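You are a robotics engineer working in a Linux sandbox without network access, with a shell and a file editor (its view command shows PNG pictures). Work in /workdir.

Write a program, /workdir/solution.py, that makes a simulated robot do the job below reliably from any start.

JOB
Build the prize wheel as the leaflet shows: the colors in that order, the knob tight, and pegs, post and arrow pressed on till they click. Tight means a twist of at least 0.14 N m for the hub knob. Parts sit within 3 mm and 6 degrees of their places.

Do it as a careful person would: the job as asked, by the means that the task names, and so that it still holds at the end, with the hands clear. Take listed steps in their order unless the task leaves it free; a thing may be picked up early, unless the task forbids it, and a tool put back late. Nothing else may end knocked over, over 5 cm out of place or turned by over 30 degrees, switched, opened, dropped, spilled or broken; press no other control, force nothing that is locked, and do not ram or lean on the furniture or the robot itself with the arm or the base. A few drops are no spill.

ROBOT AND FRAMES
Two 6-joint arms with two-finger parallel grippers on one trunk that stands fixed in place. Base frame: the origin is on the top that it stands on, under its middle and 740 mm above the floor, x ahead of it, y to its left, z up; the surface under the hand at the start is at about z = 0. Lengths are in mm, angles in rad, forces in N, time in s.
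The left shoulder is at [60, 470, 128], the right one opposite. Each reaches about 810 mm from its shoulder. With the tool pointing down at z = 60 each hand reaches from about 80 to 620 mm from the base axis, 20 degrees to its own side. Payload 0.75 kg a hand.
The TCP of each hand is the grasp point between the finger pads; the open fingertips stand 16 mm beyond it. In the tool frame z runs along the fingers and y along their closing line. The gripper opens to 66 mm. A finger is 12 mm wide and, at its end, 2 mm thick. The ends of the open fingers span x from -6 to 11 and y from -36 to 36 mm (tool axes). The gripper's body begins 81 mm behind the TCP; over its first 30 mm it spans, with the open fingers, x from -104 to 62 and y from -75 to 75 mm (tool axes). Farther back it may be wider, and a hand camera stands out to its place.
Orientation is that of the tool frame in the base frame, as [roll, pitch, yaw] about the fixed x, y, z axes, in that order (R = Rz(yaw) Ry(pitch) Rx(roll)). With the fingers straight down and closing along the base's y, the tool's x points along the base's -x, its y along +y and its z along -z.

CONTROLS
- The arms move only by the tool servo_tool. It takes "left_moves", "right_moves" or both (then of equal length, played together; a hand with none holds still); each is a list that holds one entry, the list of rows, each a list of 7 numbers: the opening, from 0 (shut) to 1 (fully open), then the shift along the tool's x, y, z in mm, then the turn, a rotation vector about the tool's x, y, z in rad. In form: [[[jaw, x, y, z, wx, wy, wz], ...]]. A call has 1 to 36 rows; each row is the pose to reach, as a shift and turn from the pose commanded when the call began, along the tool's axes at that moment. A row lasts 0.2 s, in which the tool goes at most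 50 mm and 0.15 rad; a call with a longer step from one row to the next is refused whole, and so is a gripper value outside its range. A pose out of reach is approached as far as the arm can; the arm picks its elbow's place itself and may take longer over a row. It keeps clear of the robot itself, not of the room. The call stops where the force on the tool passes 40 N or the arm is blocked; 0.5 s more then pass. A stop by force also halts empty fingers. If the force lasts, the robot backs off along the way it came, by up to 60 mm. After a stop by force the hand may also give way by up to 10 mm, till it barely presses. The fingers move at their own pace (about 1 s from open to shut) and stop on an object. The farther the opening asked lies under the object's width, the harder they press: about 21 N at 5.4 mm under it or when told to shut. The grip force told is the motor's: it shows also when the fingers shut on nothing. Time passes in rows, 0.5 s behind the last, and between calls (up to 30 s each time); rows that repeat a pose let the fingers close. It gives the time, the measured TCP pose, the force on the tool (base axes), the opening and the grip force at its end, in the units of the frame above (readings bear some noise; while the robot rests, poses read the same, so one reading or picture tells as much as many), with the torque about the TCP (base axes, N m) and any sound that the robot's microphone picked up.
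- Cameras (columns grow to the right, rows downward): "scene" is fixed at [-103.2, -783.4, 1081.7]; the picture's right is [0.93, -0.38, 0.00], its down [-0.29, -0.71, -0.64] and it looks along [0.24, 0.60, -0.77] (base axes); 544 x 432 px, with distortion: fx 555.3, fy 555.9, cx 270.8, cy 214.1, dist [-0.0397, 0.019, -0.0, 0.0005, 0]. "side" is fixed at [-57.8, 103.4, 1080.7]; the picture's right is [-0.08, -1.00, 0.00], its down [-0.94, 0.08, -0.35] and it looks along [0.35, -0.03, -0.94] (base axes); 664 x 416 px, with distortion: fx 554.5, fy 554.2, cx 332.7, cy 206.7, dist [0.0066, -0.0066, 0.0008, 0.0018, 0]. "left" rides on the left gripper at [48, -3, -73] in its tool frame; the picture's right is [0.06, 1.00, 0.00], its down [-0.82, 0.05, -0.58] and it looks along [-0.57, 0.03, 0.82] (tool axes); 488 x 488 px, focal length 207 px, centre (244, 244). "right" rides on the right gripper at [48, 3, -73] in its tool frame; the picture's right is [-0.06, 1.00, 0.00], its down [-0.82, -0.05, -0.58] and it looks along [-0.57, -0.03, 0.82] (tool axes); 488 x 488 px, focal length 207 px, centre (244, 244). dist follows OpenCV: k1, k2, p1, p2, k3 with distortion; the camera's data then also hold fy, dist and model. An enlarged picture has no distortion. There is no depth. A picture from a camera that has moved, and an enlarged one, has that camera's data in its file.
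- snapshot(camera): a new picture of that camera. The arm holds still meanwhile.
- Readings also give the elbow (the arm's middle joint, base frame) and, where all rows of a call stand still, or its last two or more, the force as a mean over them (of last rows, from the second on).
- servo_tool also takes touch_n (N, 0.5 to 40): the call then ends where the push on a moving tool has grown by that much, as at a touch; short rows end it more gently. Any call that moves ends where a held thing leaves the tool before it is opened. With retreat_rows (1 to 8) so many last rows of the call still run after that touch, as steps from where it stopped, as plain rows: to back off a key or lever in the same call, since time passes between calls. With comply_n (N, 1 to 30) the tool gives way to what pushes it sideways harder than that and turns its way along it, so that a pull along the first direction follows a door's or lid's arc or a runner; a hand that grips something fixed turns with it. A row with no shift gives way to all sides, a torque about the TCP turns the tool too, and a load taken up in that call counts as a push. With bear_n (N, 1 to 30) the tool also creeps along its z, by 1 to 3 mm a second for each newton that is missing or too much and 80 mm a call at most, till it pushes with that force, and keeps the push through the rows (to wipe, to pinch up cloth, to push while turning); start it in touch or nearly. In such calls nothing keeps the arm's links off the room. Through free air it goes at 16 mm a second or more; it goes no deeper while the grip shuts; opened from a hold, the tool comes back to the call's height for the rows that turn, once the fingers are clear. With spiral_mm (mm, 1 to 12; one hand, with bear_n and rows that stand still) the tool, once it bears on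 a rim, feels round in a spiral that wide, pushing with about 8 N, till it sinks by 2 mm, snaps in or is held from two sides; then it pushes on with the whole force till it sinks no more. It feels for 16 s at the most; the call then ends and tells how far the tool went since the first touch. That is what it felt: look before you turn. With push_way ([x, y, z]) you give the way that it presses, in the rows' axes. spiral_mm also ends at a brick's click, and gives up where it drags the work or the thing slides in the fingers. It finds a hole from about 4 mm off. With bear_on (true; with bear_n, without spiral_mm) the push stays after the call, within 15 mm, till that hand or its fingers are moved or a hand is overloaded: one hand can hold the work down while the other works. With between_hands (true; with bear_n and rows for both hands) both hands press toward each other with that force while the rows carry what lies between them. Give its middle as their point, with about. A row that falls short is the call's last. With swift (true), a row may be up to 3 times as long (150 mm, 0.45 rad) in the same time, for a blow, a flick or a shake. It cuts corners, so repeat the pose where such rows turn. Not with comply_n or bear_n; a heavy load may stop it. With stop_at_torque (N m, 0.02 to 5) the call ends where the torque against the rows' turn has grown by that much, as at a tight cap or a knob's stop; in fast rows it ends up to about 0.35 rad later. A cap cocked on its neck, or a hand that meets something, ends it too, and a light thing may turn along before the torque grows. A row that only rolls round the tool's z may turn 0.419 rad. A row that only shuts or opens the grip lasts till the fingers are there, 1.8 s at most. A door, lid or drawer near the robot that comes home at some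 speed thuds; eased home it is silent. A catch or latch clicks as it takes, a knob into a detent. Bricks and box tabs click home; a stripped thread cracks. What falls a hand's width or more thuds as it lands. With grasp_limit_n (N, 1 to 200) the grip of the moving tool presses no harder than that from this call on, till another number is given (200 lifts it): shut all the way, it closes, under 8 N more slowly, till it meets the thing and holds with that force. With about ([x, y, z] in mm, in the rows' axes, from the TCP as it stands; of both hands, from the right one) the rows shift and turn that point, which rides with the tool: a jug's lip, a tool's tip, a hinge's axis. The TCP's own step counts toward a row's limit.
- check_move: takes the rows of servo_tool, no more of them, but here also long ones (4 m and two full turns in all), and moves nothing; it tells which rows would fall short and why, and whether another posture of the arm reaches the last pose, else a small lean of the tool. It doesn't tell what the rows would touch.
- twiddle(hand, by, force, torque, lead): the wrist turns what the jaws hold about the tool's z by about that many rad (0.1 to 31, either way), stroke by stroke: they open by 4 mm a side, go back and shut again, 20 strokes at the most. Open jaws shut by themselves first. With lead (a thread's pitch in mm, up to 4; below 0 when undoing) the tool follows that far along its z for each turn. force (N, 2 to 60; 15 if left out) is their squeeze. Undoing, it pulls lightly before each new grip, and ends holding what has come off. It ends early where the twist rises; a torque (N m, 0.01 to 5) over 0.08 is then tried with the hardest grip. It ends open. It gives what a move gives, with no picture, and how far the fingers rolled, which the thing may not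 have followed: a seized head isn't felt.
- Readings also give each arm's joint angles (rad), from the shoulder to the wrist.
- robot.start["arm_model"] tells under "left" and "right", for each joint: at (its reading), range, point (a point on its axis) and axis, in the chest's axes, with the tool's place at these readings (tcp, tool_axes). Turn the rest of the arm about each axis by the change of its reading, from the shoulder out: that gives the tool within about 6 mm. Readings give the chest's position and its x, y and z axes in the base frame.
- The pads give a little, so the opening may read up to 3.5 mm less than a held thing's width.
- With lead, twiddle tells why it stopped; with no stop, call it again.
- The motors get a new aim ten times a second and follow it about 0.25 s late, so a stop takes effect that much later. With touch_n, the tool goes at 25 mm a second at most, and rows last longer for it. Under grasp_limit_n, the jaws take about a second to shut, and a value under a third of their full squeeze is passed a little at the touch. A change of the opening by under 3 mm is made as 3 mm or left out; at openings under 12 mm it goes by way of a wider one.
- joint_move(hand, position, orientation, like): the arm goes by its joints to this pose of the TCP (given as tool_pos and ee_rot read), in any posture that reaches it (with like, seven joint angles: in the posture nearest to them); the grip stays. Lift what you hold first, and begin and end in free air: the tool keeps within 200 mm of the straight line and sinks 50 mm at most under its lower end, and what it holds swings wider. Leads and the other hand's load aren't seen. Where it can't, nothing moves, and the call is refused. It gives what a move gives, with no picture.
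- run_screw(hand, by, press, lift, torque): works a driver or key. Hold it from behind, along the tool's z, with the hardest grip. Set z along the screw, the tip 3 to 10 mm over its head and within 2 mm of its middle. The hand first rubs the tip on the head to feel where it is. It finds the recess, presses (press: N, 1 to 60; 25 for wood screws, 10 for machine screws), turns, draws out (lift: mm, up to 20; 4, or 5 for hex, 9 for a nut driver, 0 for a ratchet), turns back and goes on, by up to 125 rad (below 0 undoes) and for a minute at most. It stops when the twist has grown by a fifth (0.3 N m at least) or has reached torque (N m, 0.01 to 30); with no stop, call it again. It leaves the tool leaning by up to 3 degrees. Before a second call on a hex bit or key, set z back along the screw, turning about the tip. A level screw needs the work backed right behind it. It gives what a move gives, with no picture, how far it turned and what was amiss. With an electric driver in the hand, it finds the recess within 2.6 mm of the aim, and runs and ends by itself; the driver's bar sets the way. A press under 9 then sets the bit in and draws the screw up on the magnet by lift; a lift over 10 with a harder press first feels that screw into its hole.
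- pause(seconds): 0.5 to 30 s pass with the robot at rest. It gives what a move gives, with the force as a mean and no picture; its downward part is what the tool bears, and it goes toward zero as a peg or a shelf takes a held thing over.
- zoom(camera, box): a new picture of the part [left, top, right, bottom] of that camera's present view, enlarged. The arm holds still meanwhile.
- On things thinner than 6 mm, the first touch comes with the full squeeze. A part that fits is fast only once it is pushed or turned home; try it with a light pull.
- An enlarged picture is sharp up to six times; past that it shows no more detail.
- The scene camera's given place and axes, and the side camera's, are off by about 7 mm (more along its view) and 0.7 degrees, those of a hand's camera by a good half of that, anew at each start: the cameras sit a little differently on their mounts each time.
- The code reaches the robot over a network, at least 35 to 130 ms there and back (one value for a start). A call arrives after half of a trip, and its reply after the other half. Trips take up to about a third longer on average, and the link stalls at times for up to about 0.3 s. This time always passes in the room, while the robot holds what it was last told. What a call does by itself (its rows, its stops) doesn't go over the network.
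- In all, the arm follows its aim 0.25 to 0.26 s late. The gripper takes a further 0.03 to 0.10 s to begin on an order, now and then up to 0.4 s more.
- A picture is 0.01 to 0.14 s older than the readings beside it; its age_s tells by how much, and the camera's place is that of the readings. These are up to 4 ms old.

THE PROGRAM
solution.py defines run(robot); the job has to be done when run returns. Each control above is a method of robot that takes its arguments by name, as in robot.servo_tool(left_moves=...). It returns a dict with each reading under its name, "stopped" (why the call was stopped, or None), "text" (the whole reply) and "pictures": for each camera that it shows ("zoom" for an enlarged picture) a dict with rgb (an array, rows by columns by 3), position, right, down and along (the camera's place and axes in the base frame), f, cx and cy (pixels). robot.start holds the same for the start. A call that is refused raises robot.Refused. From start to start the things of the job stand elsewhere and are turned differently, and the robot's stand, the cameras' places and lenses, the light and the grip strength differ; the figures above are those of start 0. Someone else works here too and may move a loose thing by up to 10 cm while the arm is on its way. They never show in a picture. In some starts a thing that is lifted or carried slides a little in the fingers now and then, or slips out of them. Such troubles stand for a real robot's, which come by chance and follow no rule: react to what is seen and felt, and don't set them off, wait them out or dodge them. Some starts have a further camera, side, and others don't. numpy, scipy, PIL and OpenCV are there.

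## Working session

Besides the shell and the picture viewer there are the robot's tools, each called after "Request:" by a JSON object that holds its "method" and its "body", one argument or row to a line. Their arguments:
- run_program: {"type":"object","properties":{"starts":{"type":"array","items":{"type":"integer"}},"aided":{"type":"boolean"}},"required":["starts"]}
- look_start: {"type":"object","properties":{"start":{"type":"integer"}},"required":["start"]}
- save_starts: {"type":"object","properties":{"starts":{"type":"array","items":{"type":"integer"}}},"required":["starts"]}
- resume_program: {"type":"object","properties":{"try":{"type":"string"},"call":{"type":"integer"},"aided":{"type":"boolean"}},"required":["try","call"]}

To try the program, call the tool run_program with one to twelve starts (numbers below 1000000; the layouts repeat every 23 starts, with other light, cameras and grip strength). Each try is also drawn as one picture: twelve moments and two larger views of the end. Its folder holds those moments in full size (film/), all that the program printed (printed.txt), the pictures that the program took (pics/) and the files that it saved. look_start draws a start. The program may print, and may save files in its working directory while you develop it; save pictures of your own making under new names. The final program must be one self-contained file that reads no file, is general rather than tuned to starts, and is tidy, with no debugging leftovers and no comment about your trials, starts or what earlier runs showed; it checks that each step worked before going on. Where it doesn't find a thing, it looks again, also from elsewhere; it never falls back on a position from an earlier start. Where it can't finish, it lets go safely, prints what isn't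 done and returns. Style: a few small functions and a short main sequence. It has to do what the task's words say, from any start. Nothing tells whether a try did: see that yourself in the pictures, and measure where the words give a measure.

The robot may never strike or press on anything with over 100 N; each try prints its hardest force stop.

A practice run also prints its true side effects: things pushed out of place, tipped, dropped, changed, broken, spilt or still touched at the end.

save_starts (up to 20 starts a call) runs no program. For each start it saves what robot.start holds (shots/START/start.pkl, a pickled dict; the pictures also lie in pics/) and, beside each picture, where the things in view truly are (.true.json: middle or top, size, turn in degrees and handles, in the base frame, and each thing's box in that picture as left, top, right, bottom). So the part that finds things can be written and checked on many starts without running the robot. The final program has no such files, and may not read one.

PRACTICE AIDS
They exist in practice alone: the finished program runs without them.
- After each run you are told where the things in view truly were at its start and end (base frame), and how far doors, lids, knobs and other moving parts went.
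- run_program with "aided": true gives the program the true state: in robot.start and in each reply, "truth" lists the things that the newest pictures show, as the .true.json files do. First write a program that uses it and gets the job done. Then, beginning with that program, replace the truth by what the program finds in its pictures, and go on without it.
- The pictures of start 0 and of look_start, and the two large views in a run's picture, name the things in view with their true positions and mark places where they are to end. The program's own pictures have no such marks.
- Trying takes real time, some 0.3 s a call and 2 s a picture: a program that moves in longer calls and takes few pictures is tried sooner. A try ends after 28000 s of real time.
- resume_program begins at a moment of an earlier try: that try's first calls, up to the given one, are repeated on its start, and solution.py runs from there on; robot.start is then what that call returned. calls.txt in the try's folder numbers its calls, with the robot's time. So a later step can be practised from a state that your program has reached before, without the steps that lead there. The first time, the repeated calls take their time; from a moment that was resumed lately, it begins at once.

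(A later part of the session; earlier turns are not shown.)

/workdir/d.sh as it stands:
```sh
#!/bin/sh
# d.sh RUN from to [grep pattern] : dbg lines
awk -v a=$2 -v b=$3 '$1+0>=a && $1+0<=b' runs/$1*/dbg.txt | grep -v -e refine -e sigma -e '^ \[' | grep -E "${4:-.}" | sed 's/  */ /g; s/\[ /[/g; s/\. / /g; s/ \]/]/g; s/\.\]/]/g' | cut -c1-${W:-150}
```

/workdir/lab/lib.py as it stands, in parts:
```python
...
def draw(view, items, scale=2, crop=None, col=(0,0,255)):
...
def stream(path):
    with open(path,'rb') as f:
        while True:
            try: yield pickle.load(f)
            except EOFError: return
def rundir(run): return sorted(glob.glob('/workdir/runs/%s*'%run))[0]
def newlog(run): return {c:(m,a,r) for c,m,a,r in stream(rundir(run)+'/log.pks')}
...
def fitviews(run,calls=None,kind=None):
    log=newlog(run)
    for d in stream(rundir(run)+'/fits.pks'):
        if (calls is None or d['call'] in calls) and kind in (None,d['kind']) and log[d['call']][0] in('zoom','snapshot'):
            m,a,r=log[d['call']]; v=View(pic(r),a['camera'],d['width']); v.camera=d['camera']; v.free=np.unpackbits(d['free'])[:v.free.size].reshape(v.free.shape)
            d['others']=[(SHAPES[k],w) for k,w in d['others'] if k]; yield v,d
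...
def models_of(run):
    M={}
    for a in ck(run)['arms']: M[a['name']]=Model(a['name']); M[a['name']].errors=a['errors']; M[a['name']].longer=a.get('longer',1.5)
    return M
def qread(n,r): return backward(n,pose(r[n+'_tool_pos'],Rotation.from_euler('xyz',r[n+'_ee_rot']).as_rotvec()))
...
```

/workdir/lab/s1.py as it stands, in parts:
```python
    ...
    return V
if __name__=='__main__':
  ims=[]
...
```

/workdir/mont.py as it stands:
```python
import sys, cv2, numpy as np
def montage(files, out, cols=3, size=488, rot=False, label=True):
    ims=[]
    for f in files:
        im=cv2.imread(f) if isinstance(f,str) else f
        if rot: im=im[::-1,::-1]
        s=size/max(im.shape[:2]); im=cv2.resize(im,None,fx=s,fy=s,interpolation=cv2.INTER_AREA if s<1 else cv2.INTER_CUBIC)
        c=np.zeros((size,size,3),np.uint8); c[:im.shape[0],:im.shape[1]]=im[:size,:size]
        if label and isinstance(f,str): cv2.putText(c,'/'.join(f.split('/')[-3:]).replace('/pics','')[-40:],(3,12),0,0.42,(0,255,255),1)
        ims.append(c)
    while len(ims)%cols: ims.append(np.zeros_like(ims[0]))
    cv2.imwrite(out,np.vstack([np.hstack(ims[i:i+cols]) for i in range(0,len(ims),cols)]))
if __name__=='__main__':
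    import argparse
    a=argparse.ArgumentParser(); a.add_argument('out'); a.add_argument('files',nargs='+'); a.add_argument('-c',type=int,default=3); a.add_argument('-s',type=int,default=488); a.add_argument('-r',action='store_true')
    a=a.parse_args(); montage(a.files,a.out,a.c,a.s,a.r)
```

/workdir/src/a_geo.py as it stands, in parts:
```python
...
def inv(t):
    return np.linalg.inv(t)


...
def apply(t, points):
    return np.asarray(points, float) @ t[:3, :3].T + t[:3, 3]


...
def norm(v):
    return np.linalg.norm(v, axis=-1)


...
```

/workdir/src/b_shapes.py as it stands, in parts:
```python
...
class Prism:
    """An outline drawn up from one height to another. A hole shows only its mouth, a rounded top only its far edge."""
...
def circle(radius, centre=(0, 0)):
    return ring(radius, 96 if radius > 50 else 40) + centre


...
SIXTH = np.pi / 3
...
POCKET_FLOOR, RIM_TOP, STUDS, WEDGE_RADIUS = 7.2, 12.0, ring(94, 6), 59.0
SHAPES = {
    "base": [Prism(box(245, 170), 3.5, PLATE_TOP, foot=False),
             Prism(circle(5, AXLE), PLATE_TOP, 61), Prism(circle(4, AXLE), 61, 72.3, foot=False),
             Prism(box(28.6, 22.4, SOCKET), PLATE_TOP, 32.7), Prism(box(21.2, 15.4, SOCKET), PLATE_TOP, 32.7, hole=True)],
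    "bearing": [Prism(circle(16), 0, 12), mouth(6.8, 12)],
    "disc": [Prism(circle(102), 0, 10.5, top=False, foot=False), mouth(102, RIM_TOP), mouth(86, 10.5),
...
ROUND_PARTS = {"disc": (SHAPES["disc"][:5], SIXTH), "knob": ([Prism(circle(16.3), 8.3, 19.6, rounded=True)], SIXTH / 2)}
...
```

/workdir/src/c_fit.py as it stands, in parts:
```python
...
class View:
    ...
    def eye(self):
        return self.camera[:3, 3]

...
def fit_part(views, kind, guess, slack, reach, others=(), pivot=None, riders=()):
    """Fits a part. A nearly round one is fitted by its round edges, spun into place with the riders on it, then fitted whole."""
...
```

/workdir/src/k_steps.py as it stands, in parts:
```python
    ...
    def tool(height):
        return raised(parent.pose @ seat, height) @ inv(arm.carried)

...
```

View /workdir/tmp/a.png

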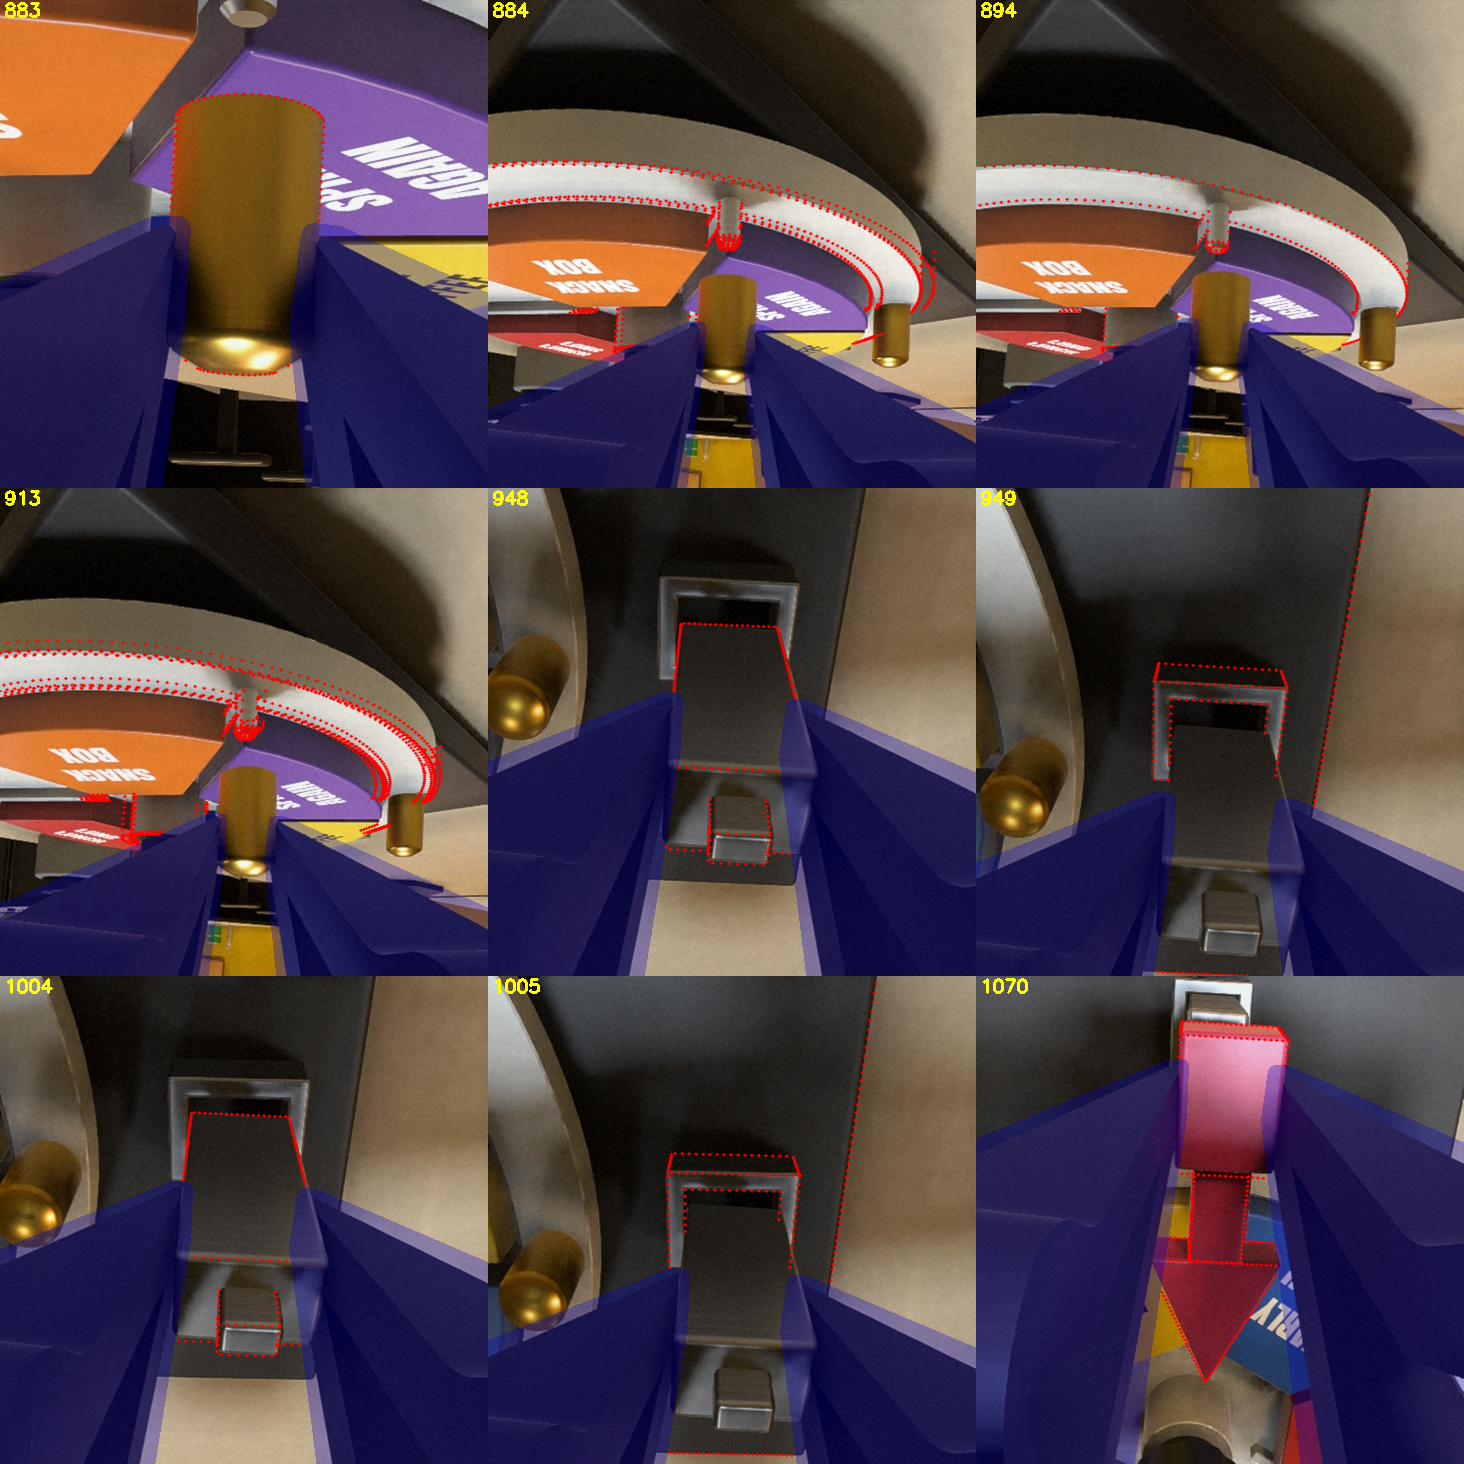

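```bash
cd /workdir; cat lab/lib.py lab/show.py; nproc; free -g | head -2; du -sh runs; df -h . | tail -1
```

```text
"""offline helpers: loads src as one namespace"""
import sys, glob, pickle, os
sys.path.insert(0,'/workdir')
for _f in sorted(glob.glob('/workdir/src/*.py')):
    exec(compile(open(_f).read(),_f,'exec'),globals())
from mont import montage
np.set_printoptions(precision=3, suppress=True, linewidth=200)
def draw(view, items, scale=2, crop=None, col=(0,0,255)):
    im=cv2.resize(np.ascontiguousarray(view.rgb[...,::-1]),None,fx=scale,fy=scale,interpolation=cv2.INTER_CUBIC)
    P=[]
    for shape,where,*o in items:
        p,_=visible_edges(view,shape,where,*o)
        if not len(p): continue
        px=view.pixel(apply(where,p))*scale; P.append(px)
        for u in px: cv2.circle(im,tuple(np.int32((u-0.5)*16)),14,col,-1,cv2.LINE_AA,4)
    if crop and P:
        P=np.concatenate(P); c=(P.min(0)+P.max(0))/2; h=(P.max(0)-P.min(0)).max()/2+crop
        im=cv2.getRectSubPix(im,(int(2*h),int(2*h)),tuple(c))
    return im
def runlog(run):
    return pickle.load(open(glob.glob('/workdir/runs/%s*/log.pkl'%run)[0],'rb'))
def views_of(log):
    out=[]; last=log[0][2]
    for k,(m,a,r) in enumerate(log):
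        if m in('snapshot','zoom'):
            n=a['camera']; v=View(r['pictures']['zoom' if m=='zoom' else n],n,last[n+'_gripper_width']); v.call=k; v.zoom=m=='zoom'; v.truth=r.get('truth')
            out.append(v)
        elif 'left_tool_pos' in r: last=r
    return out
def bgr(v): return np.ascontiguousarray(v.rgb[...,::-1])
def dbg(*a): print('   ',*a)
def stream(path):
    with open(path,'rb') as f:
        while True:
            try: yield pickle.load(f)
            except EOFError: return
def rundir(run): return sorted(glob.glob('/workdir/runs/%s*'%run))[0]
def newlog(run): return {c:(m,a,r) for c,m,a,r in stream(rundir(run)+'/log.pks')}
def pic(r): return r['pictures'].get('zoom') or list(r['pictures'].values())[0]
def fitviews(run,calls=None,kind=None):
    log=newlog(run)
    for d in stream(rundir(run)+'/fits.pks'):
        if (calls is None or d['call'] in calls) and kind in (None,d['kind']) and log[d['call']][0] in('zoom','snapshot'):
            m,a,r=log[d['call']]; v=View(pic(r),a['camera'],d['width']); v.camera=d['camera']; v.free=np.unpackbits(d['free'])[:v.free.size].reshape(v.free.shape)
            d['others']=[(SHAPES[k],w) for k,w in d['others'] if k]; yield v,d
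def ck(run,call=None):
    fs=sorted(glob.glob(rundir(run)+'/ck_*.pkl'),key=lambda f:int(f.split('_')[-1][:-4]))
    return pickle.load(open(fs[0] if call is None else rundir(run)+'/ck_%d.pkl'%call,'rb'))
def models_of(run):
    M={}
    for a in ck(run)['arms']: M[a['name']]=Model(a['name']); M[a['name']].errors=a['errors']; M[a['name']].longer=a.get('longer',1.5)
    return M
def qread(n,r): return backward(n,pose(r[n+'_tool_pos'],Rotation.from_euler('xyz',r[n+'_ee_rot']).as_rotvec()))
def offline(run,call):
    st=ck(run,call); b=Bench.__new__(Bench); b.colours,b.leaflet,b.views=st['colours'],(leaflet_steps(424),st['leaflet']),[]
    b.things=[Thing(t['kind'],t['place']) for t in st['things']]; b.arms=[]
    for t,d in zip(b.things,st['things']): vars(t).update(d); t.parent=None if d['parent'] is None else b.things[d['parent']]; t.seat=t.seat and (b.things[t.seat[0]],t.seat[1])
    for d in st['arms']:
        a=Arm.__new__(Arm); vars(a).update(d); a.model=Model(a.name); a.model.errors=d['errors']; a.model.longer=d.get('longer',1.5); a.held=None if d['held'] is None else b.things[d['held']]; b.arms.append(a)
    return b
"""show.py run call call ... : pictures with the fitted edges"""
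from lib import *
run=sys.argv[1]; calls=[int(c) for c in sys.argv[2:] if c.isdigit()]; log=newlog(run); F={}
if os.path.exists(rundir(run)+'/fits.pks'):
    for v,d in fitviews(run,calls): F.setdefault(d['call'],[]).append((v,d))
ims=[]
for c in calls:
    if c in F and '-n' not in sys.argv:
        v=F[c][0][0]; im=draw(v,[(SHAPES[d['kind']],d['pose'],d['others']) for _,d in F[c]],1.0 if len(calls)>4 else 1.5); m=cv2.resize(v.free,im.shape[1::-1])==0; im[m]=im[m]*0.7+np.array([60,0,0])
    else: im=np.ascontiguousarray(pic(log[c][2])['rgb'][...,::-1])
    cv2.putText(im,str(c),(4,16),0,0.6,(0,255,255),2); ims.append(im)
n=len(ims); montage(ims,'/workdir/tmp/a.png',min(n,3) if n!=4 else 2,488 if n>4 or n==3 else 600)
2
               total        used        free      shared  buff/cache   available
Mem:               3           0           3           0           0           3
2.2G	runs
/dev/vda        252G  3.7G   78G   5% /
```

```bash
cd /workdir/lab; cat > f1.py <<'E'
from lib import *
rows=[]
for run in ['036_start2','036_start4','036_start6','036_start7','030_start1','030_start3','034_start7']:
    try: log=list(stream(rundir(run)+'/log.pks'))
    except Exception as e: print(run,e); continue
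    for c,m,a,r in log:
        if m=='servo_tool':
            n='left' if 'left_moves' in a else 'right'
            q=qread(n,r); F=np.array(r[n+'_force'])
            if q is not None: rows.append((q[2],norm(F),norm(F[:2]),bool(r['stopped']),q[1],run,c))
R=np.array([x[:5] for x in rows],float)
for lo in np.arange(0.2,2.4,0.15):
    s=R[(R[:,0]>=lo)&(R[:,0]<lo+0.15)]
    if len(s): print('%.2f n=%4d  |F| med %.0f p90 %.0f max %.0f  stops %d'%(lo,len(s),np.median(s[:,1]),np.percentile(s[:,1],90),s[:,1].max(),s[:,3].sum()))
for x in rows:
    if x[3]: print(np.round(x[:5],2),x[5:])
E
python3 f1.py; cd ..; ./d.sh 036_start7 111 200 | head -40
```

```text
0.20 n=   1  |F| med 4 p90 4 max 4  stops 0
0.35 n=  40  |F| med 25 p90 33 max 37  stops 0
0.50 n=  57  |F| med 31 p90 34 max 37  stops 8
0.65 n= 235  |F| med 19 p90 32 max 38  stops 0
0.80 n= 321  |F| med 13 p90 26 max 32  stops 0
0.95 n= 331  |F| med 12 p90 24 max 33  stops 0
1.10 n= 331  |F| med 12 p90 22 max 33  stops 0
1.25 n= 424  |F| med 8 p90 19 max 26  stops 0
1.40 n= 377  |F| med 8 p90 17 max 23  stops 1
1.55 n= 286  |F| med 8 p90 17 max 32  stops 0
1.70 n= 190  |F| med 9 p90 16 max 24  stops 1
1.85 n= 419  |F| med 10 p90 14 max 31  stops 0
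2.00 n= 209  |F| med 7 p90 13 max 22  stops 0
2.15 n=  71  |F| med 8 p90 13 max 23  stops 0
2.30 n= 166  |F| med 6 p90 11 max 13  stops 0
[1.44 2.27 1.92 1.   0.68] ('036_start4', 922)
[ 0.56 36.18 34.8   1.    0.88] ('036_start7', 127)
[ 0.54 33.48 32.01  1.    0.89] ('036_start7', 174)
[ 0.59 29.42 28.01  1.    0.88] ('036_start7', 225)
[ 0.57 32.68 31.14  1.    0.88] ('036_start7', 272)
[ 0.56 32.64 30.94  1.    0.88] ('036_start7', 321)
[ 0.55 32.04 30.72  1.    0.89] ('036_start7', 368)
[0.57 4.54 3.   1.   0.88] ('036_start7', 415)
[ 0.55 33.06 31.57  1.    0.89] ('036_start7', 462)
[1.81 1.43 1.41 1.   0.54] ('030_start1', 611)
 111 locate base 94 0.98 [-0.44 0.52 0.54 -0 0 0]
 111 seat bearing 143 0.93 [0.29 -0.44 0.97 -0.01 -0.01 0.02]
 111 CHECKPOINT bearing cpu 172
 111 plan disc left 126 0.5 
 113 examine disc 649 0.95 [-0.12 0.03 -0.19 -0.01 0 -0]
 116 examine disc 463 0.94 [0.06 -0.02 -0.03 0 -0 -0]
 119 hover 2 3.68 [0.1 -0.5 0.01]
 120 sink [-0.2 0.01 0.02]
 121 grip 28.5 28.5
 123 hold disc 422 0.96 [0.51 0.08 -0.16 -0 -0.01 -0] 28.5
 125 hold disc 416 0.95 [0.04 0.03 -0.02 0 -0 -0] 28.5
 126 locate base 0 0.0 [0 0 0 0 0 -0]
 127 TEXT servo_tool stopped in row 7 (left hand): the force on the tool passed its limit at 40 N (the readings are from after the stop); the commande
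 128 TROUBLE the left arm stopped in row 7 (left hand): the force on the tool passed its limit at 40 N (the readings are from after the stop); the com
 128 CHECKPOINT trouble cpu 175
 132 hold disc 410 0.94 [-0.01 0.01 0.02 0 0 -0] 28.5
 147 locate base 590 0.94 [-0.17 -0.06 -0.4 -0 -0 -0]
 147 seat disc 319 0.15 [-3.88 2.7 -0.86 -0.02 0.01 0.34]
 147 plan disc right 14 0.0 
 149 examine disc 123 0.23 [3.17 -5.73 0.4 -0 -0.01 -0.38]
 159 found again disc [337.38 -14.6 0] [330.81 299.66 15.1] 0.95
 159 plan disc left 154 0.4 
 161 examine disc 658 0.96 [-0.4 0.07 -0.65 -0 -0 0]
 164 examine disc 479 0.96 [-0.05 0.16 0.78 -0 0 0]
 166 hover 1 3.66 [0.18 -0.13 -0]
 167 sink [0.64 0.71 0.53]
 168 grip 28.5 29.6
 170 hold disc 415 0.95 [0.45 0.22 0.24 -0 -0 -0] 28.5
 172 hold disc 416 0.96 [-0 -0.06 0.01 -0 0 0] 28.5
 173 locate base 0 0.0 [0 0 0 0 0 0]
 174 TEXT servo_tool stopped in row 7 (left hand): the force on the tool passed its limit at 40 N (the readings are from after the stop); the commande
 175 TROUBLE the left arm stopped in row 7 (left hand): the force on the tool passed its limit at 40 N (the readings are from after the stop); the com
 175 CHECKPOINT trouble cpu 190
 179 hold disc 414 0.95 [-0.01 0.07 -0.02 0 0 -0] 28.5
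 194 locate base 562 0.9 [0.25 0.06 -0.33 -0 -0 0]
 194 seat disc 324 0.15 [-0.03 -4.95 -0.17 0 0.02 0.03]
 194 plan disc right 42 0.0 
 196 examine disc 131 0.24 [-2.72 -4.99 0.36 0.02 -0.02 -0.45]
```

```bash
cd /workdir; W=260 ./d.sh 036_start4 905 945; W=300 ./d.sh 030_start1 608 612
```

```text
 905 locate disc 233 0.89 [-0.63 -3.14 0.47 0 -0 0.03]
 907 hold peg 34 1.0 [0.31 0.04 -0.47 -0 0 -0] 12.0
 908 locate disc 110 0.88 [0.1 -0.04 0.18 -0 -0 0]
 913 hover 4 3.86 [-0.2 -0.32 -0.21]
 915 push 3 [0.44 0.96 8.19] [1.1, 1.5, 4.6]
 916 push 6 [0.56 1.24 6.5] [-1.8, -0.1, 6.5]
 917 push 9 [0.14 1.82 4.94] [2.6, 3.4, 10.1]
 918 push 12 [0.42 1.8 3.44] [-10.7, -8.5, 13.7]
 919 push 15 [0.42 1.77 3.14] [-2.3, -1.3, 16.6]
 920 push 18 [0.22 1.64 2.43] [4.8, 3.1, 20.9]
 921 push 21 [-0.59 1.53 1.7] [2.8, 1.3, 20.3]
 922 TEXT servo_tool heard: snap / stopped in row 4 (right hand): the held thing left the tool; the commanded pose is now the measured one
 925 CHECKPOINT peg cpu 246
 925 plan peg left 35 3.6 
 928 examine peg 104 1.0 [-0.05 -0.19 -0.02 -0 0 -0]
 931 examine peg 101 1.0 [-0.33 0.04 0.84 0 -0 0]
 934 hover 2 4.58 [0.24 -0.17 -0.07]
 935 sink [0.49 -0.16 -0.65]
 936 grip 12.0 24.7
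 938 hold peg 40 1.0 [-0.46 -0.19 0.59 -0 -0.01 0.02] 12.2
 941 hold peg 39 1.0 [0.37 0.02 -0.53 0 0.01 -0.01] 12.2
 942 locate disc 253 0.9 [-0.38 2.23 0.29 -0 0 0.01]
 944 hold peg 38 1.0 [0.1 -0.02 -0.16 0 0 0] 12.2
 945 locate disc 135 0.94 [-0.82 0.28 0.6 0 0 -0]
 608 push 6 [0.87 -4.09 1.9] [-3.0, -5.1, 12.7]
 609 push 9 [0.2 -4.48 0.3] [-6.4, -5.8, 19.3]
 610 push 12 [-4.11 -5.94 -7.32] [1.2, -10.9, 20.8]
 611 TEXT servo_tool stopped in row 4 (left hand): the held thing left the tool; the commanded pose is now the measured one
 612 TROUBLE the left arm stopped in row 4 (left hand): the held thing left the tool; the commanded pose is now the measured one
 612 CHECKPOINT trouble cpu 138
```

```bash
cd /workdir; for r in 036_start2 036_start4 036_start6; do echo == $r; ./d.sh $r 600 1300 'push|RETRY|CHECKPOINT peg|TROUBLE|snap' | awk '/push/{last=$0; if(first=="")first=$0; next} {if(last!="")print first; if(last!=first)print last; print substr($0,1,40); first="";last=""}' | cut -c1-60 | grep -v CHECKPOINT | head -64; done
```

```text
== 036_start2
 663 push 3 [0.36 -0.29 5.76] [-7.1, 1.4, 5.8]
 665 push 9 [0.71 -0.71 1.57] [-9.3, 2.9, 10.7]
 666 TEXT servo_tool heard: snap
 666 push 12 [0.92 -1.15 -2.79] [-3.3, 0.2, 11.9]
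 705 push 3 [0.19 0.29 7.85] [-0.6, -0.6, 4.5]
 707 push 9 [0.64 0.87 2.89] [-0.2, 0.6, 8.7]
 708 TEXT servo_tool heard: snap
 708 push 12 [0.14 1.38 -1.75] [4.0, 6.6, 10.2]
 737 push 3 [0.01 0.04 6.24] [0.3, -0.9, 4.9]
 740 push 12 [0.81 -1.3 0.82] [-1.9, -2.1, 10.3]
 741 TEXT servo_tool heard: snap
 741 push 15 [1.35 -1.62 -3.89] [-0.1, -3.6, 11.3]
 768 push 3 [0.16 0.45 4.11] [-2.5, 21.1, 4.4]
 770 push 9 [0.11 -0.14 0.58] [0.2, -2.8, 13.0]
 771 TEXT servo_tool heard: snap
 771 push 12 [0.14 0.33 -3.25] [0.7, 1.7, 13.7]
 798 push 3 [0.46 -0.42 7.58] [0.7, -4.3, 3.8]
 799 push 6 [0.02 -1.42 3.77] [-0.2, -5.2, 6.5]
 800 TEXT servo_tool heard: snap
 800 push 9 [-1.11 -3.05 -2.03] [0.0, 9.1, 10.0]
 854 TROUBLE no hand can take the peg
 894 TROUBLE no hand can take the peg
 934 TROUBLE no hand can take the peg
 974 TROUBLE no hand can take the peg
1014 TROUBLE no hand can take the peg
1054 TROUBLE no hand can take the peg
1094 TROUBLE no hand can take the peg
1134 TROUBLE no hand can take the peg
== 036_start4
 652 TROUBLE the purple wedge is not on 
 713 TROUBLE the orange wedge is not on 
 823 push 3 [-0.83 0.83 5.95] [-1.5, 7.4, 5.7]
 825 push 9 [-0.74 1.32 2.38] [-1.1, 4.9, 11.4]
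 826 TEXT servo_tool heard: snap
 826 push 12 [-0.35 1.37 -2.01] [-1.1, 2.3, 11.8]
 869 push 3 [0.38 0.41 8.06] [-3.9, 2.5, 6.9]
 871 push 9 [0.14 0.82 7.76] [-1.1, 2.0, 13.8]
 872 RETRY peg
 880 push 3 [0.45 -2.43 9.03] [4.2, -2.2, 4.4]
 883 push 12 [0.53 -2.38 2.54] [3.2, -4.2, 10.1]
 884 TEXT servo_tool heard: snap
 884 push 15 [0.67 -2.9 -2] [4.2, -4.7, 11.0]
 915 push 3 [0.44 0.96 8.19] [1.1, 1.5, 4.6]
 921 push 21 [-0.59 1.53 1.7] [2.8, 1.3, 20.3]
 922 TEXT servo_tool heard: snap / stopp
 961 push 3 [0.46 0.29 6.12] [-1.2, 1.9, 5.5]
 964 push 12 [0.81 1.28 0.79] [2.2, 1.5, 10.9]
 965 TEXT servo_tool heard: snap
 965 push 15 [0.95 2.31 -2.89] [3.0, 0.9, 9.8]
 992 push 3 [-0.47 0.15 9.74] [-1.9, -2.8, 4.9]
 994 push 9 [-0.03 0.07 7.32] [0.4, -0.3, 11.5]
 995 RETRY peg
1012 push 3 [1.07 -1.11 5.93] [-7.1, -4.4, 4.2]
1014 push 9 [0.61 -0.46 1.77] [-4.2, -2.8, 10.3]
1015 TEXT servo_tool heard: snap
1015 push 12 [0.13 0.36 -2.58] [8.6, 6.2, 13.8]
1055 TROUBLE the peg has slid too far in
1101 push 3 [-0.55 -0.61 4.8] [-6.1, 2.0, 6.4]
1110 push 30 [-5 0.35 -15.54] [-1.2, 1.7, 30.8]
1111 RETRY peg
1131 push 3 [-0.6 -1.31 1.39] [-2.1, 1.0, 2.2]
1140 push 30 [-5.51 -1.51 -14.72] [2.5, 1.0, 31.5]
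1141 RETRY peg
1147 push 3 [-1.1 0.02 3.21] [-7.4, 7.4, 0.3]
1156 push 30 [-6.3 -0.7 -19.58] [-2.7, 5.9, 28.0]
1157 RETRY peg
1165 push 3 [-1.45 -1.85 3.09] [-9.0, 9.0, 1.1]
1174 push 30 [-2.16 -3.01 -10.68] [1.2, -0.2, 32.9]
1175 RETRY peg
1184 push 3 [-1.11 -2.17 1.98] [-13.5, 17.6, -0.4]
1193 push 30 [-1.89 -3.42 -7.92] [-1.7, 1.7, 32.6]
1194 RETRY peg
1208 push 3 [-0.27 -1.58 0.39] [-11.7, 11.5, 0.8]
1217 push 30 [0.49 -1.26 -3.4] [-5.2, 5.8, 30.0]
1218 RETRY peg
1221 TROUBLE the peg has slid too far in
== 036_start6
 603 TROUBLE no hand can take the green 
 642 push 3 [0.61 -0.23 7.29] [-5.0, -4.9, 4.4]
 644 push 9 [1.16 1.88 3.12] [-3.9, -2.3, 8.4]
 645 TEXT servo_tool heard: snap
 645 push 12 [1.42 2.95 -2.13] [-5.6, -2.6, 8.7]
 688 push 3 [0.09 0.17 7.26] [-2.9, 1.3, 5.0]
 691 push 12 [0.74 -0.12 -0.15] [-1.0, -0.1, 12.1]
 692 TEXT servo_tool heard: snap
 692 push 15 [1 -0.75 -4.29] [3.1, -0.8, 14.2]
 741 push 3 [1.08 0.71 5.79] [-1.9, 7.4, 4.7]
 744 push 12 [0.68 1.1 1.19] [-0.2, -4.8, 12.5]
 745 TEXT servo_tool heard: snap
 745 push 15 [0.75 1.59 -2.59] [-0.5, 6.9, 14.1]
 801 push 3 [0.53 0.26 6.1] [6.9, 4.8, 5.7]
 803 push 9 [-0.03 0.96 1.94] [-1.8, -1.9, 10.1]
 804 TEXT servo_tool heard: snap
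 804 push 12 [-0.49 1.58 -2.13] [-5.8, -4.3, 10.2]
 840 push 3 [-0.21 -1.31 8.01] [0.9, -4.8, 6.3]
 842 push 9 [-1.22 -1.74 2.55] [-1.7, -19.2, 9.9]
 843 TEXT servo_tool heard: snap
 843 push 12 [-1.55 -2.08 -1.16] [-1.8, -16.7, 11.3]
 888 push 3 [-0.19 -0.07 7.63] [-11.8, 5.4, 4.6]
 890 push 9 [-0.16 0.22 7.14] [-5.3, 3.3, 12.5]
 891 RETRY peg
 897 push 3 [-0.42 -0 7.61] [-5.2, 2.1, 5.2]
 899 push 9 [-0.8 -0.13 7.04] [5.7, -1.6, 13.8]
 900 RETRY peg
 907 push 3 [-0.75 0.58 7.32] [4.9, -0.9, 7.3]
 909 push 9 [-0.49 1.71 7.03] [6.5, -1.0, 13.9]
 910 RETRY peg
 922 push 3 [-0.8 -0.44 6.27] [-10.8, 5.5, 3.0]
 924 push 9 [-0.95 -1.43 1.3] [9.2, -4.7, 12.8]
 925 TEXT servo_tool heard: snap
 925 push 12 [-0.8 -2.22 -2.62] [-4.4, 3.5, 12.9]
 959 push 3 [-0.55 -0.99 13.13] [7.0, -13.5, 11.9]
 961 push 9 [-0.36 -0.89 12.82] [-1.4, 3.3, 12.4]
 962 RETRY post
 977 push 3 [0.35 0.24 14.06] [2.9, -6.5, 11.7]
 979 push 9 [0.41 0.2 13.97] [-0.1, 2.3, 12.8]
 980 RETRY post
 987 push 3 [0.44 0.98 14.06] [-3.1, 5.1, 6.1]
 989 push 9 [0.44 0.98 13.96] [2.4, -5.0, 16.0]
 990 RETRY post
 999 push 3 [-1.25 -0.44 13.12] [-4.5, 8.6, 3.2]
1001 push 9 [-0.53 -0.99 12.41] [4.0, -10.6, 15.6]
1002 RETRY post
1024 push 3 [-0.65 -0.92 9.43] [-5.1, 9.4, 2.1]
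1027 push 12 [-1.09 -1.28 1.17] [-10.7, 18.1, 8.9]
1028 TEXT servo_tool heard: snap
1028 push 15 [-1.23 -1.27 0.9] [-3.3, 8.7, 15.2]
1074 TROUBLE the arrow has slid too far 
```

```bash
cd /workdir/lab; cat > t1.py <<'E'
from lib import *
for run in ['036_start4','036_start6']:
  log=newlog(run); last=None
  for c in sorted(log):
    m,a,r=log[c]
    if m=='zoom' and c>780 and c<1060:
        T=r['truth']; T=T['things'] if isinstance(T,dict) else T
        d=[t for t in T if 'disc' in t['name'] or 'base' in t['name']]
        s=' '.join('%s %s %s %s'%(t['name'][:4],t['centre'],t['yaw'],t['tilt']) for t in d)
        if s and s!=last: print(c,s)
        last=s
print(d)
E
python3 t1.py | cut -c1-400 | head -60
```

```text
789 whee [340.0, 47.0, 37.0] -90.0 0 priz [340.0, 85.0, 45.0] -88.0 0
831 whee [340.0, 47.0, 37.0] -90.0 0 priz [340.0, 85.0, 45.0] -89.0 0
874 whee [340.0, 47.0, 37.0] -90.0 0 priz [340.0, 85.0, 45.0] -90.0 0
892 whee [340.0, 47.0, 37.0] -90.0 0 priz [340.0, 85.0, 45.0] -88.0 0
928 whee [340.0, 47.0, 37.0] -90.0 0 priz [340.0, 85.0, 45.0] -87.0 0
972 whee [340.0, 47.0, 37.0] -90.0 0 priz [340.0, 85.0, 45.0] -89.0 0
1021 whee [340.0, 47.0, 37.0] -90.0 0 priz [340.0, 85.0, 45.0] -90.0 0
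781 whee [339.0, 66.0, 37.0] -95.0 0 priz [342.0, 104.0, 45.0] -157.0 0
809 whee [339.0, 66.0, 37.0] -95.0 0 priz [341.0, 104.0, 45.0] -158.0 0
850 whee [339.0, 66.0, 37.0] -95.0 0 priz [342.0, 103.0, 45.0] -157.0 0
893 whee [339.0, 66.0, 37.0] -95.0 0 priz [341.0, 103.0, 45.0] -157.0 0
902 whee [339.0, 66.0, 37.0] -95.0 0 priz [341.0, 103.0, 45.0] -158.0 0
931 whee [339.0, 66.0, 37.0] -95.0 0 priz [341.0, 103.0, 45.0] -157.0 0
[{'name': 'wheel base', 'centre': [339.0, 66.0, 37.0], 'size': [245.0, 170.0, 73.0], 'yaw': -95.0, 'tilt': 0, 'foot_top_z': [0.0, 73.0]}, {'name': 'prize wheel disc', 'centre': [341.0, 103.0, 45.0], 'size': [204.0, 204.0, 30.0], 'yaw': -157.0, 'tilt': 0, 'foot_top_z': [30.0, 60.0]}]
```

```bash
cd /workdir/lab; cat > d1.py <<'E'
from lib import *
import collections
# groups of disc views taken with a peg in hand
def groups(run):
    seen={}
    for v,d in fitviews(run,kind='disc'):
        if d['call'] not in seen: seen[d['call']]=(v,d)
    G=[]
    for c,(v,d) in seen.items():
        kinds=[next(k for k in SHAPES if SHAPES[k] is s) for s,w in d['others']]
        if kinds.count('wedge')==6 and 10<d['width']<14:
            if d['slack'][0]==3: G.append([])
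            if G: G[-1].append((v,d))
    return G
if __name__=='__main__':
  ims=[]
  for run in ['036_start2','036_start4','036_start6']:
    for g in groups(run)[:6:2]:
        v,d=g[1]
        sh=SHAPES['disc']+[Prism(circle(102),0,10.5,top=False)]
        im=draw(v,[(sh,d['pose'],d['others'])],1.0); cv2.putText(im,'%s %d'%(run[-1],d['call']),(4,16),0,0.6,(0,255,255),2); ims.append(im)
  montage(ims,'/workdir/tmp/a.png',3,488)
E
python3 d1.py
```

```text
(no output)
```

View /workdir/tmp/a.png

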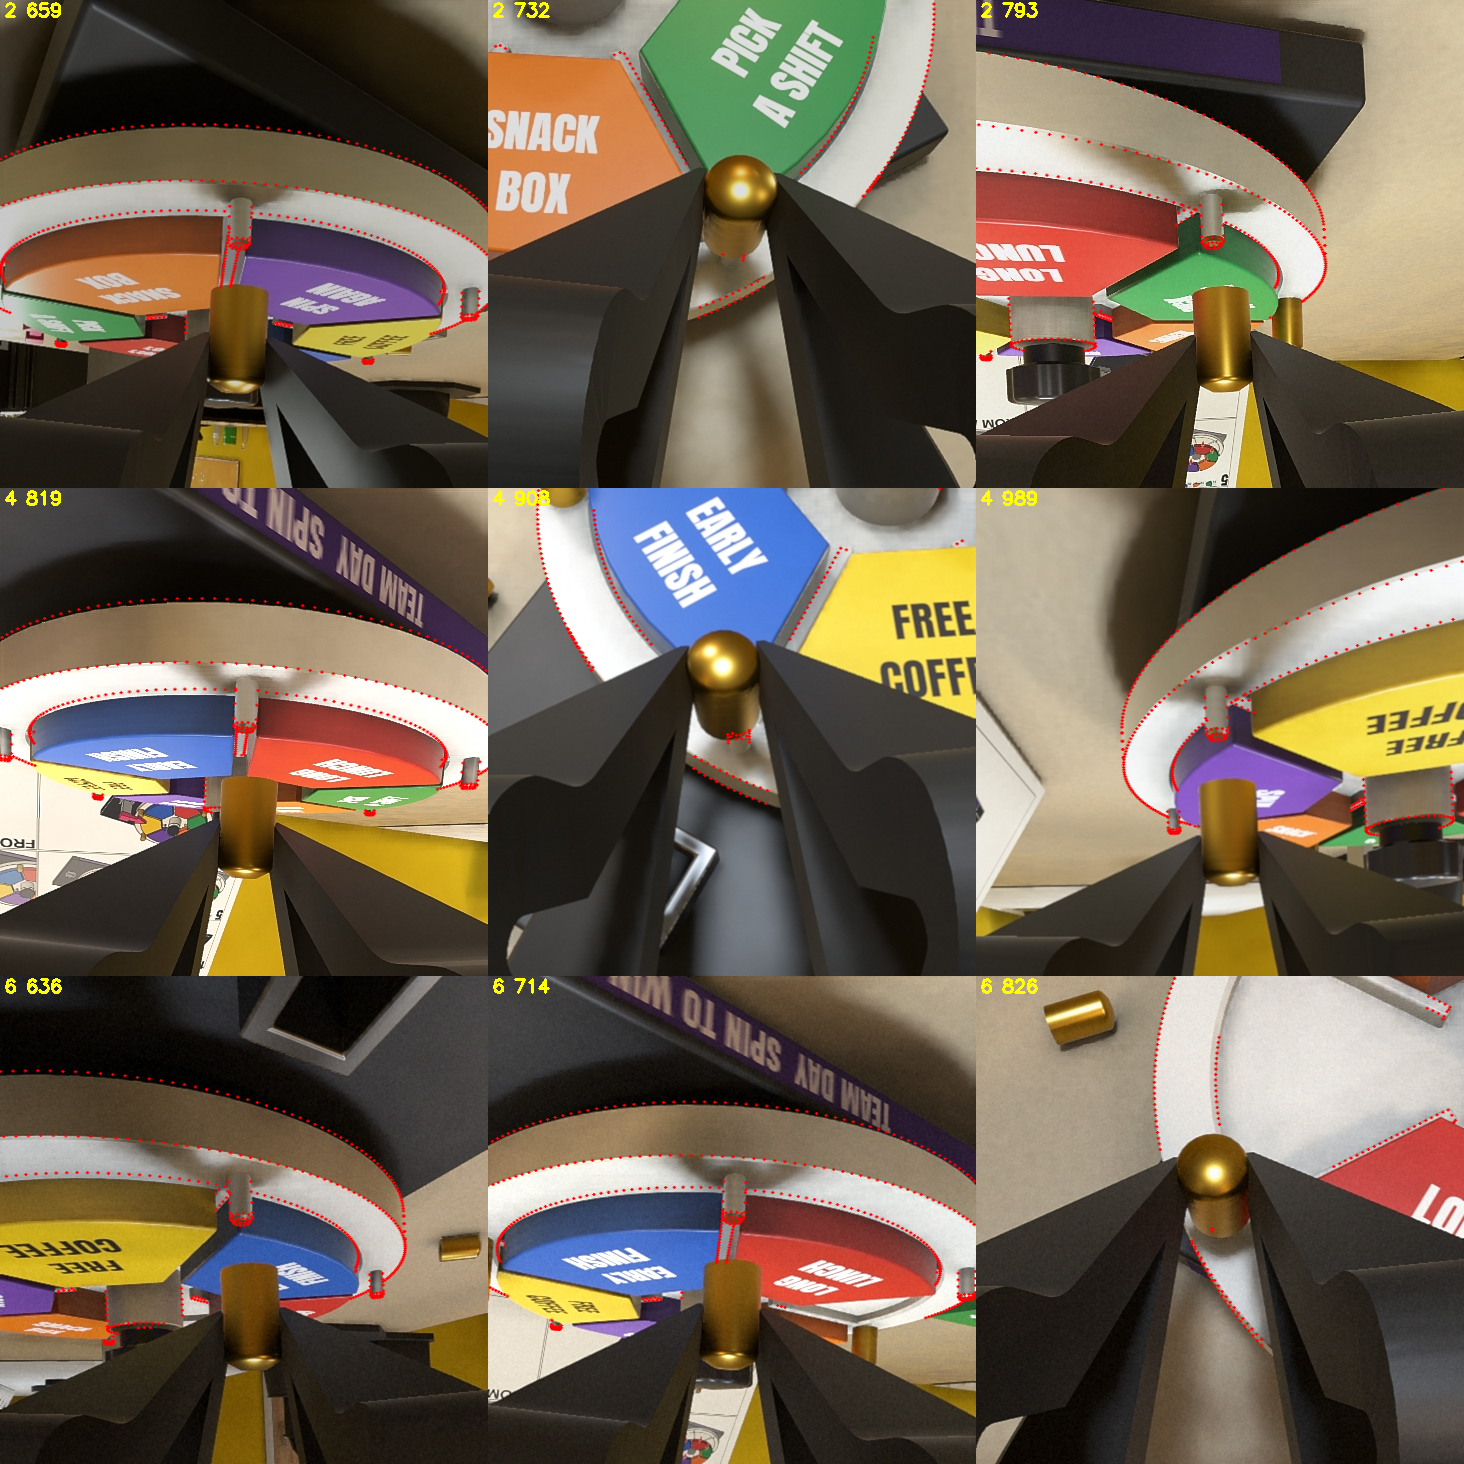

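```bash
cd /workdir/lab; cat > d2.py <<'E'
from d1 import *
import re
old=list(SHAPES['disc'])
def setshape(foot):
    SHAPES['disc'][0]=Prism(circle(102),0.4,10.5,top=False,foot=foot)
    ROUND_PARTS['disc']=(SHAPES['disc'][:5],SIXTH)
for run in ['036_start2','036_start4','036_start6']:
    log=newlog(run); M=models_of(run)
    for g in groups(run):
        if len(g)<2 or g[0][1]['call']>1090: continue
        v0,d0=g[0]
        for k,(v,d) in enumerate(g[1:]):
            c=d['call']; tool=v.camera@inv(M[v.arm].mount)
            riders=[(s,inv(d['pose'])@w) for s,w in d['others'] if s in (SHAPES['wedge'],SHAPES['peg'],SHAPES['knob']) and norm((w[:3,3]-d['pose'][:3,3])[:2])<100 and w[2,3]<d['pose'][2,3]+33 and w[2,3]>30 and (s is not SHAPES['peg'] or w[2,3]<46)]
            others=[(s,w) for s,w in d['others'] if not any(np.allclose(inv(d['pose'])@w,r) for _,r in riders)]
            st=min(STUDS,key=lambda s:norm(apply(d['pose'],(*s,12))[:2]-tool[:2,3])); P=np.array([*st,22])
            ax=np.array([[*st,0],[-st[1],st[0],0],[0,0,94]])/94@d['pose'][:3,:3].T
            T=[t for t in (lambda T:T['things'] if isinstance(T,dict) else T)(log[c][2]['truth']) if 'disc' in t['name']]
            ref=apply(d['pose'],P); out=[]
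            for foot,views,sl in((False,[v],(1,1,.7,.005,.005,.01)),(True,[v],(1,1,.7,.005,.005,.01)),(True,[v],(2,2,2,.02,.02,.02)),(True,[v0,v] if k==0 else None,(1,1,.7,.005,.005,.01))):
                if views is None: continue
                setshape(foot); r=fit_part(views,'disc',d['guess'],sl,3.5,others,riders=riders)
                out.append('%s %.2f'%(np.round(ax@(apply(r.pose,P)-ref),1),r.share))
            print(run[-1],c,'up' if v.eye[2]>140 else 'sd',np.round(ref[2],1),np.round(d['pose'][:2,3]-(T[0]['centre'][:2] if T else np.nan),1),' | '.join(out[1:]).replace('  ',' '))
E
python3 d2.py
```

```text
2 659 sd 52.6 [2.9 6.4] [-0.4 0. -0.1] 0.82 | [-0.2 -0. -0.1] 0.81 | [0.4 0. 0.2] 0.82
2 701 sd 52.8 [2.7 5. ] [-0.8 -0.4 -0.5] 0.84 | [-0.8 -0.4 -0.5] 0.84 | [-0.4 -0.2 -0. ] 0.86
2 732 up 52.9 [2.9 6.9] [-0. -0. -0.1] 0.87 | [ 0.2 -0.2 0.8] 0.88 | [-0. -0. -0.7] 0.91
2 764 up 53.6 [2.7 6.3] [ 0.1 -0.  0.2] 0.94 | [ 0.2 -0.1 0.3] 0.95 | [-0.1 -0.1 -0.3] 0.89
2 793 sd 52.2 [0.4 4.3] [ 0. -0.1 -0.4] 0.85 | [ 0. -0.1 -0.4] 0.84 | [ 0. -0.1 -0.4] 0.80
4 819 sd 52.4 [ 2.1 -1.9] [-0.5 0. -0.1] 0.82 | [-0.4 0. -0.1] 0.82 | [-0. -0.  0.2] 0.85
4 864 sd 52.9 [3.4 0.3] [-0.3 0.6 -0.8] 0.81 | [-0.3 0.6 -0.8] 0.81 | [-0.3 0.9 -0.7] 0.85
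4 875 sd 52.2 [ 3.1 -0.4] [-0.4 0.3 -0.2] 0.83 | [-0.3 0.3 -0.2] 0.83
4 908 up 52.8 [ 2.6 -3.6] [ 0. -0.1 0.1] 0.89 | [ 0.4 -0.1 1.5] 0.87 | [ 0.  0. -0.1] 0.86
4 945 up 53.4 [ 1.4 -1.1] [0.1 0. 0.3] 0.94 | [ 0.1 -0.  0.5] 0.96 | [-0. -0. -0.3] 0.93
4 989 sd 52.8 [ 2.9 -2. ] [ 0.1 0.1 -0.6] 0.77 | [ 0.9 -1.2 0.6] 0.72 | [ 0.3 -0.2 0.1] 0.74
4 998 sd 52.3 [ 2.4 -1.9] [-0.2 0.2 -0.1] 0.78 | [-0.2 0.2 -0.2] 0.78
4 1055 sd 53.1 [2.9 0.3] [-0.1 -0.5 -1. ] 0.90 | [-0.1 -0.5 -1. ] 0.90 | [ 0.1 -0.5 -0.7] 0.92
4 1090 sd 53.0 [2.3 1.2] [-0.1 0.1 0.2] 0.90 | [0. 0.4 0.5] 0.92 | [-0.2 -0.4 -0.4] 0.89
4 1114 sd 52.2 [ 2.3 -0.1] [-0.1 -0.6 -0.2] 0.86 | [-0.1 -0.5 -0.2] 0.86
4 1144 sd 53.3 [2.8 0.2] [ 0. -0.1 -0.1] 0.94 | [0.1 0.1 0.1] 0.93
4 1160 up 51.8 [4.1 0.1] [-0. -0.8 0.1] 0.58 | [-0.3 -1. -3.1] 0.55
4 1178 up 52.8 [ 2.  -1.4] [ 0.5 -1.2 0.2] 0.90 | [ 0.5 -2.8 0.4] 0.89
6 636 sd 52.6 [-4.  -0.7] [-0.8 -0.4 -0.4] 0.79 | [-0.8 -0.5 -0.4] 0.80 | [-0.2 -0.1 -0.1] 0.83
6 668 up 53.4 [-4.1  1.3] [-0.  0. -0.1] 0.92 | [ 0.3 -0.2 0.9] 0.91 | [-0.  0.1 -0.4] 0.93
6 714 sd 52.6 [-6.   0.6] [-0.4 0. -0.2] 0.82 | [-0.4 -0. -0.2] 0.82 | [-0.3 -0. -0.1] 0.86
6 788 sd 53.0 [-4.  -1.1] [-0.8 0.7 -0.5] 0.79 | [-0.8 0.7 -0.5] 0.79 | [-0.2 0.4 -0.1] 0.85
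6 826 up 53.8 [-5.3 -0.2] [ 0. -0.  0.1] 0.94 | [0. 0.1 0.4] 0.95 | [-0. -0.  0.1] 0.92
6 884 sd 53.5 [-3.6  1.7] [-0.1 -0.1 -0.6] 0.85 | [4.1 1.2 2.7] 0.87 | [-0.5 -0.4 -0.9] 0.85
6 894 sd 53.2 [-3.4  2. ] [-0.4 -0.2 -0.2] 0.88 | [-0.4 -0.1 -0.2] 0.88
6 903 sd 53.2 [-3.7  2.1] [-0.5 -0.2 -0.3] 0.86 | [-0.5 -0.1 -0.3] 0.86
6 913 sd 53.1 [-3.4  1.8] [-0.5 -0.2 -0.3] 0.84 | [-0.5 -0.2 -0.3] 0.84
```

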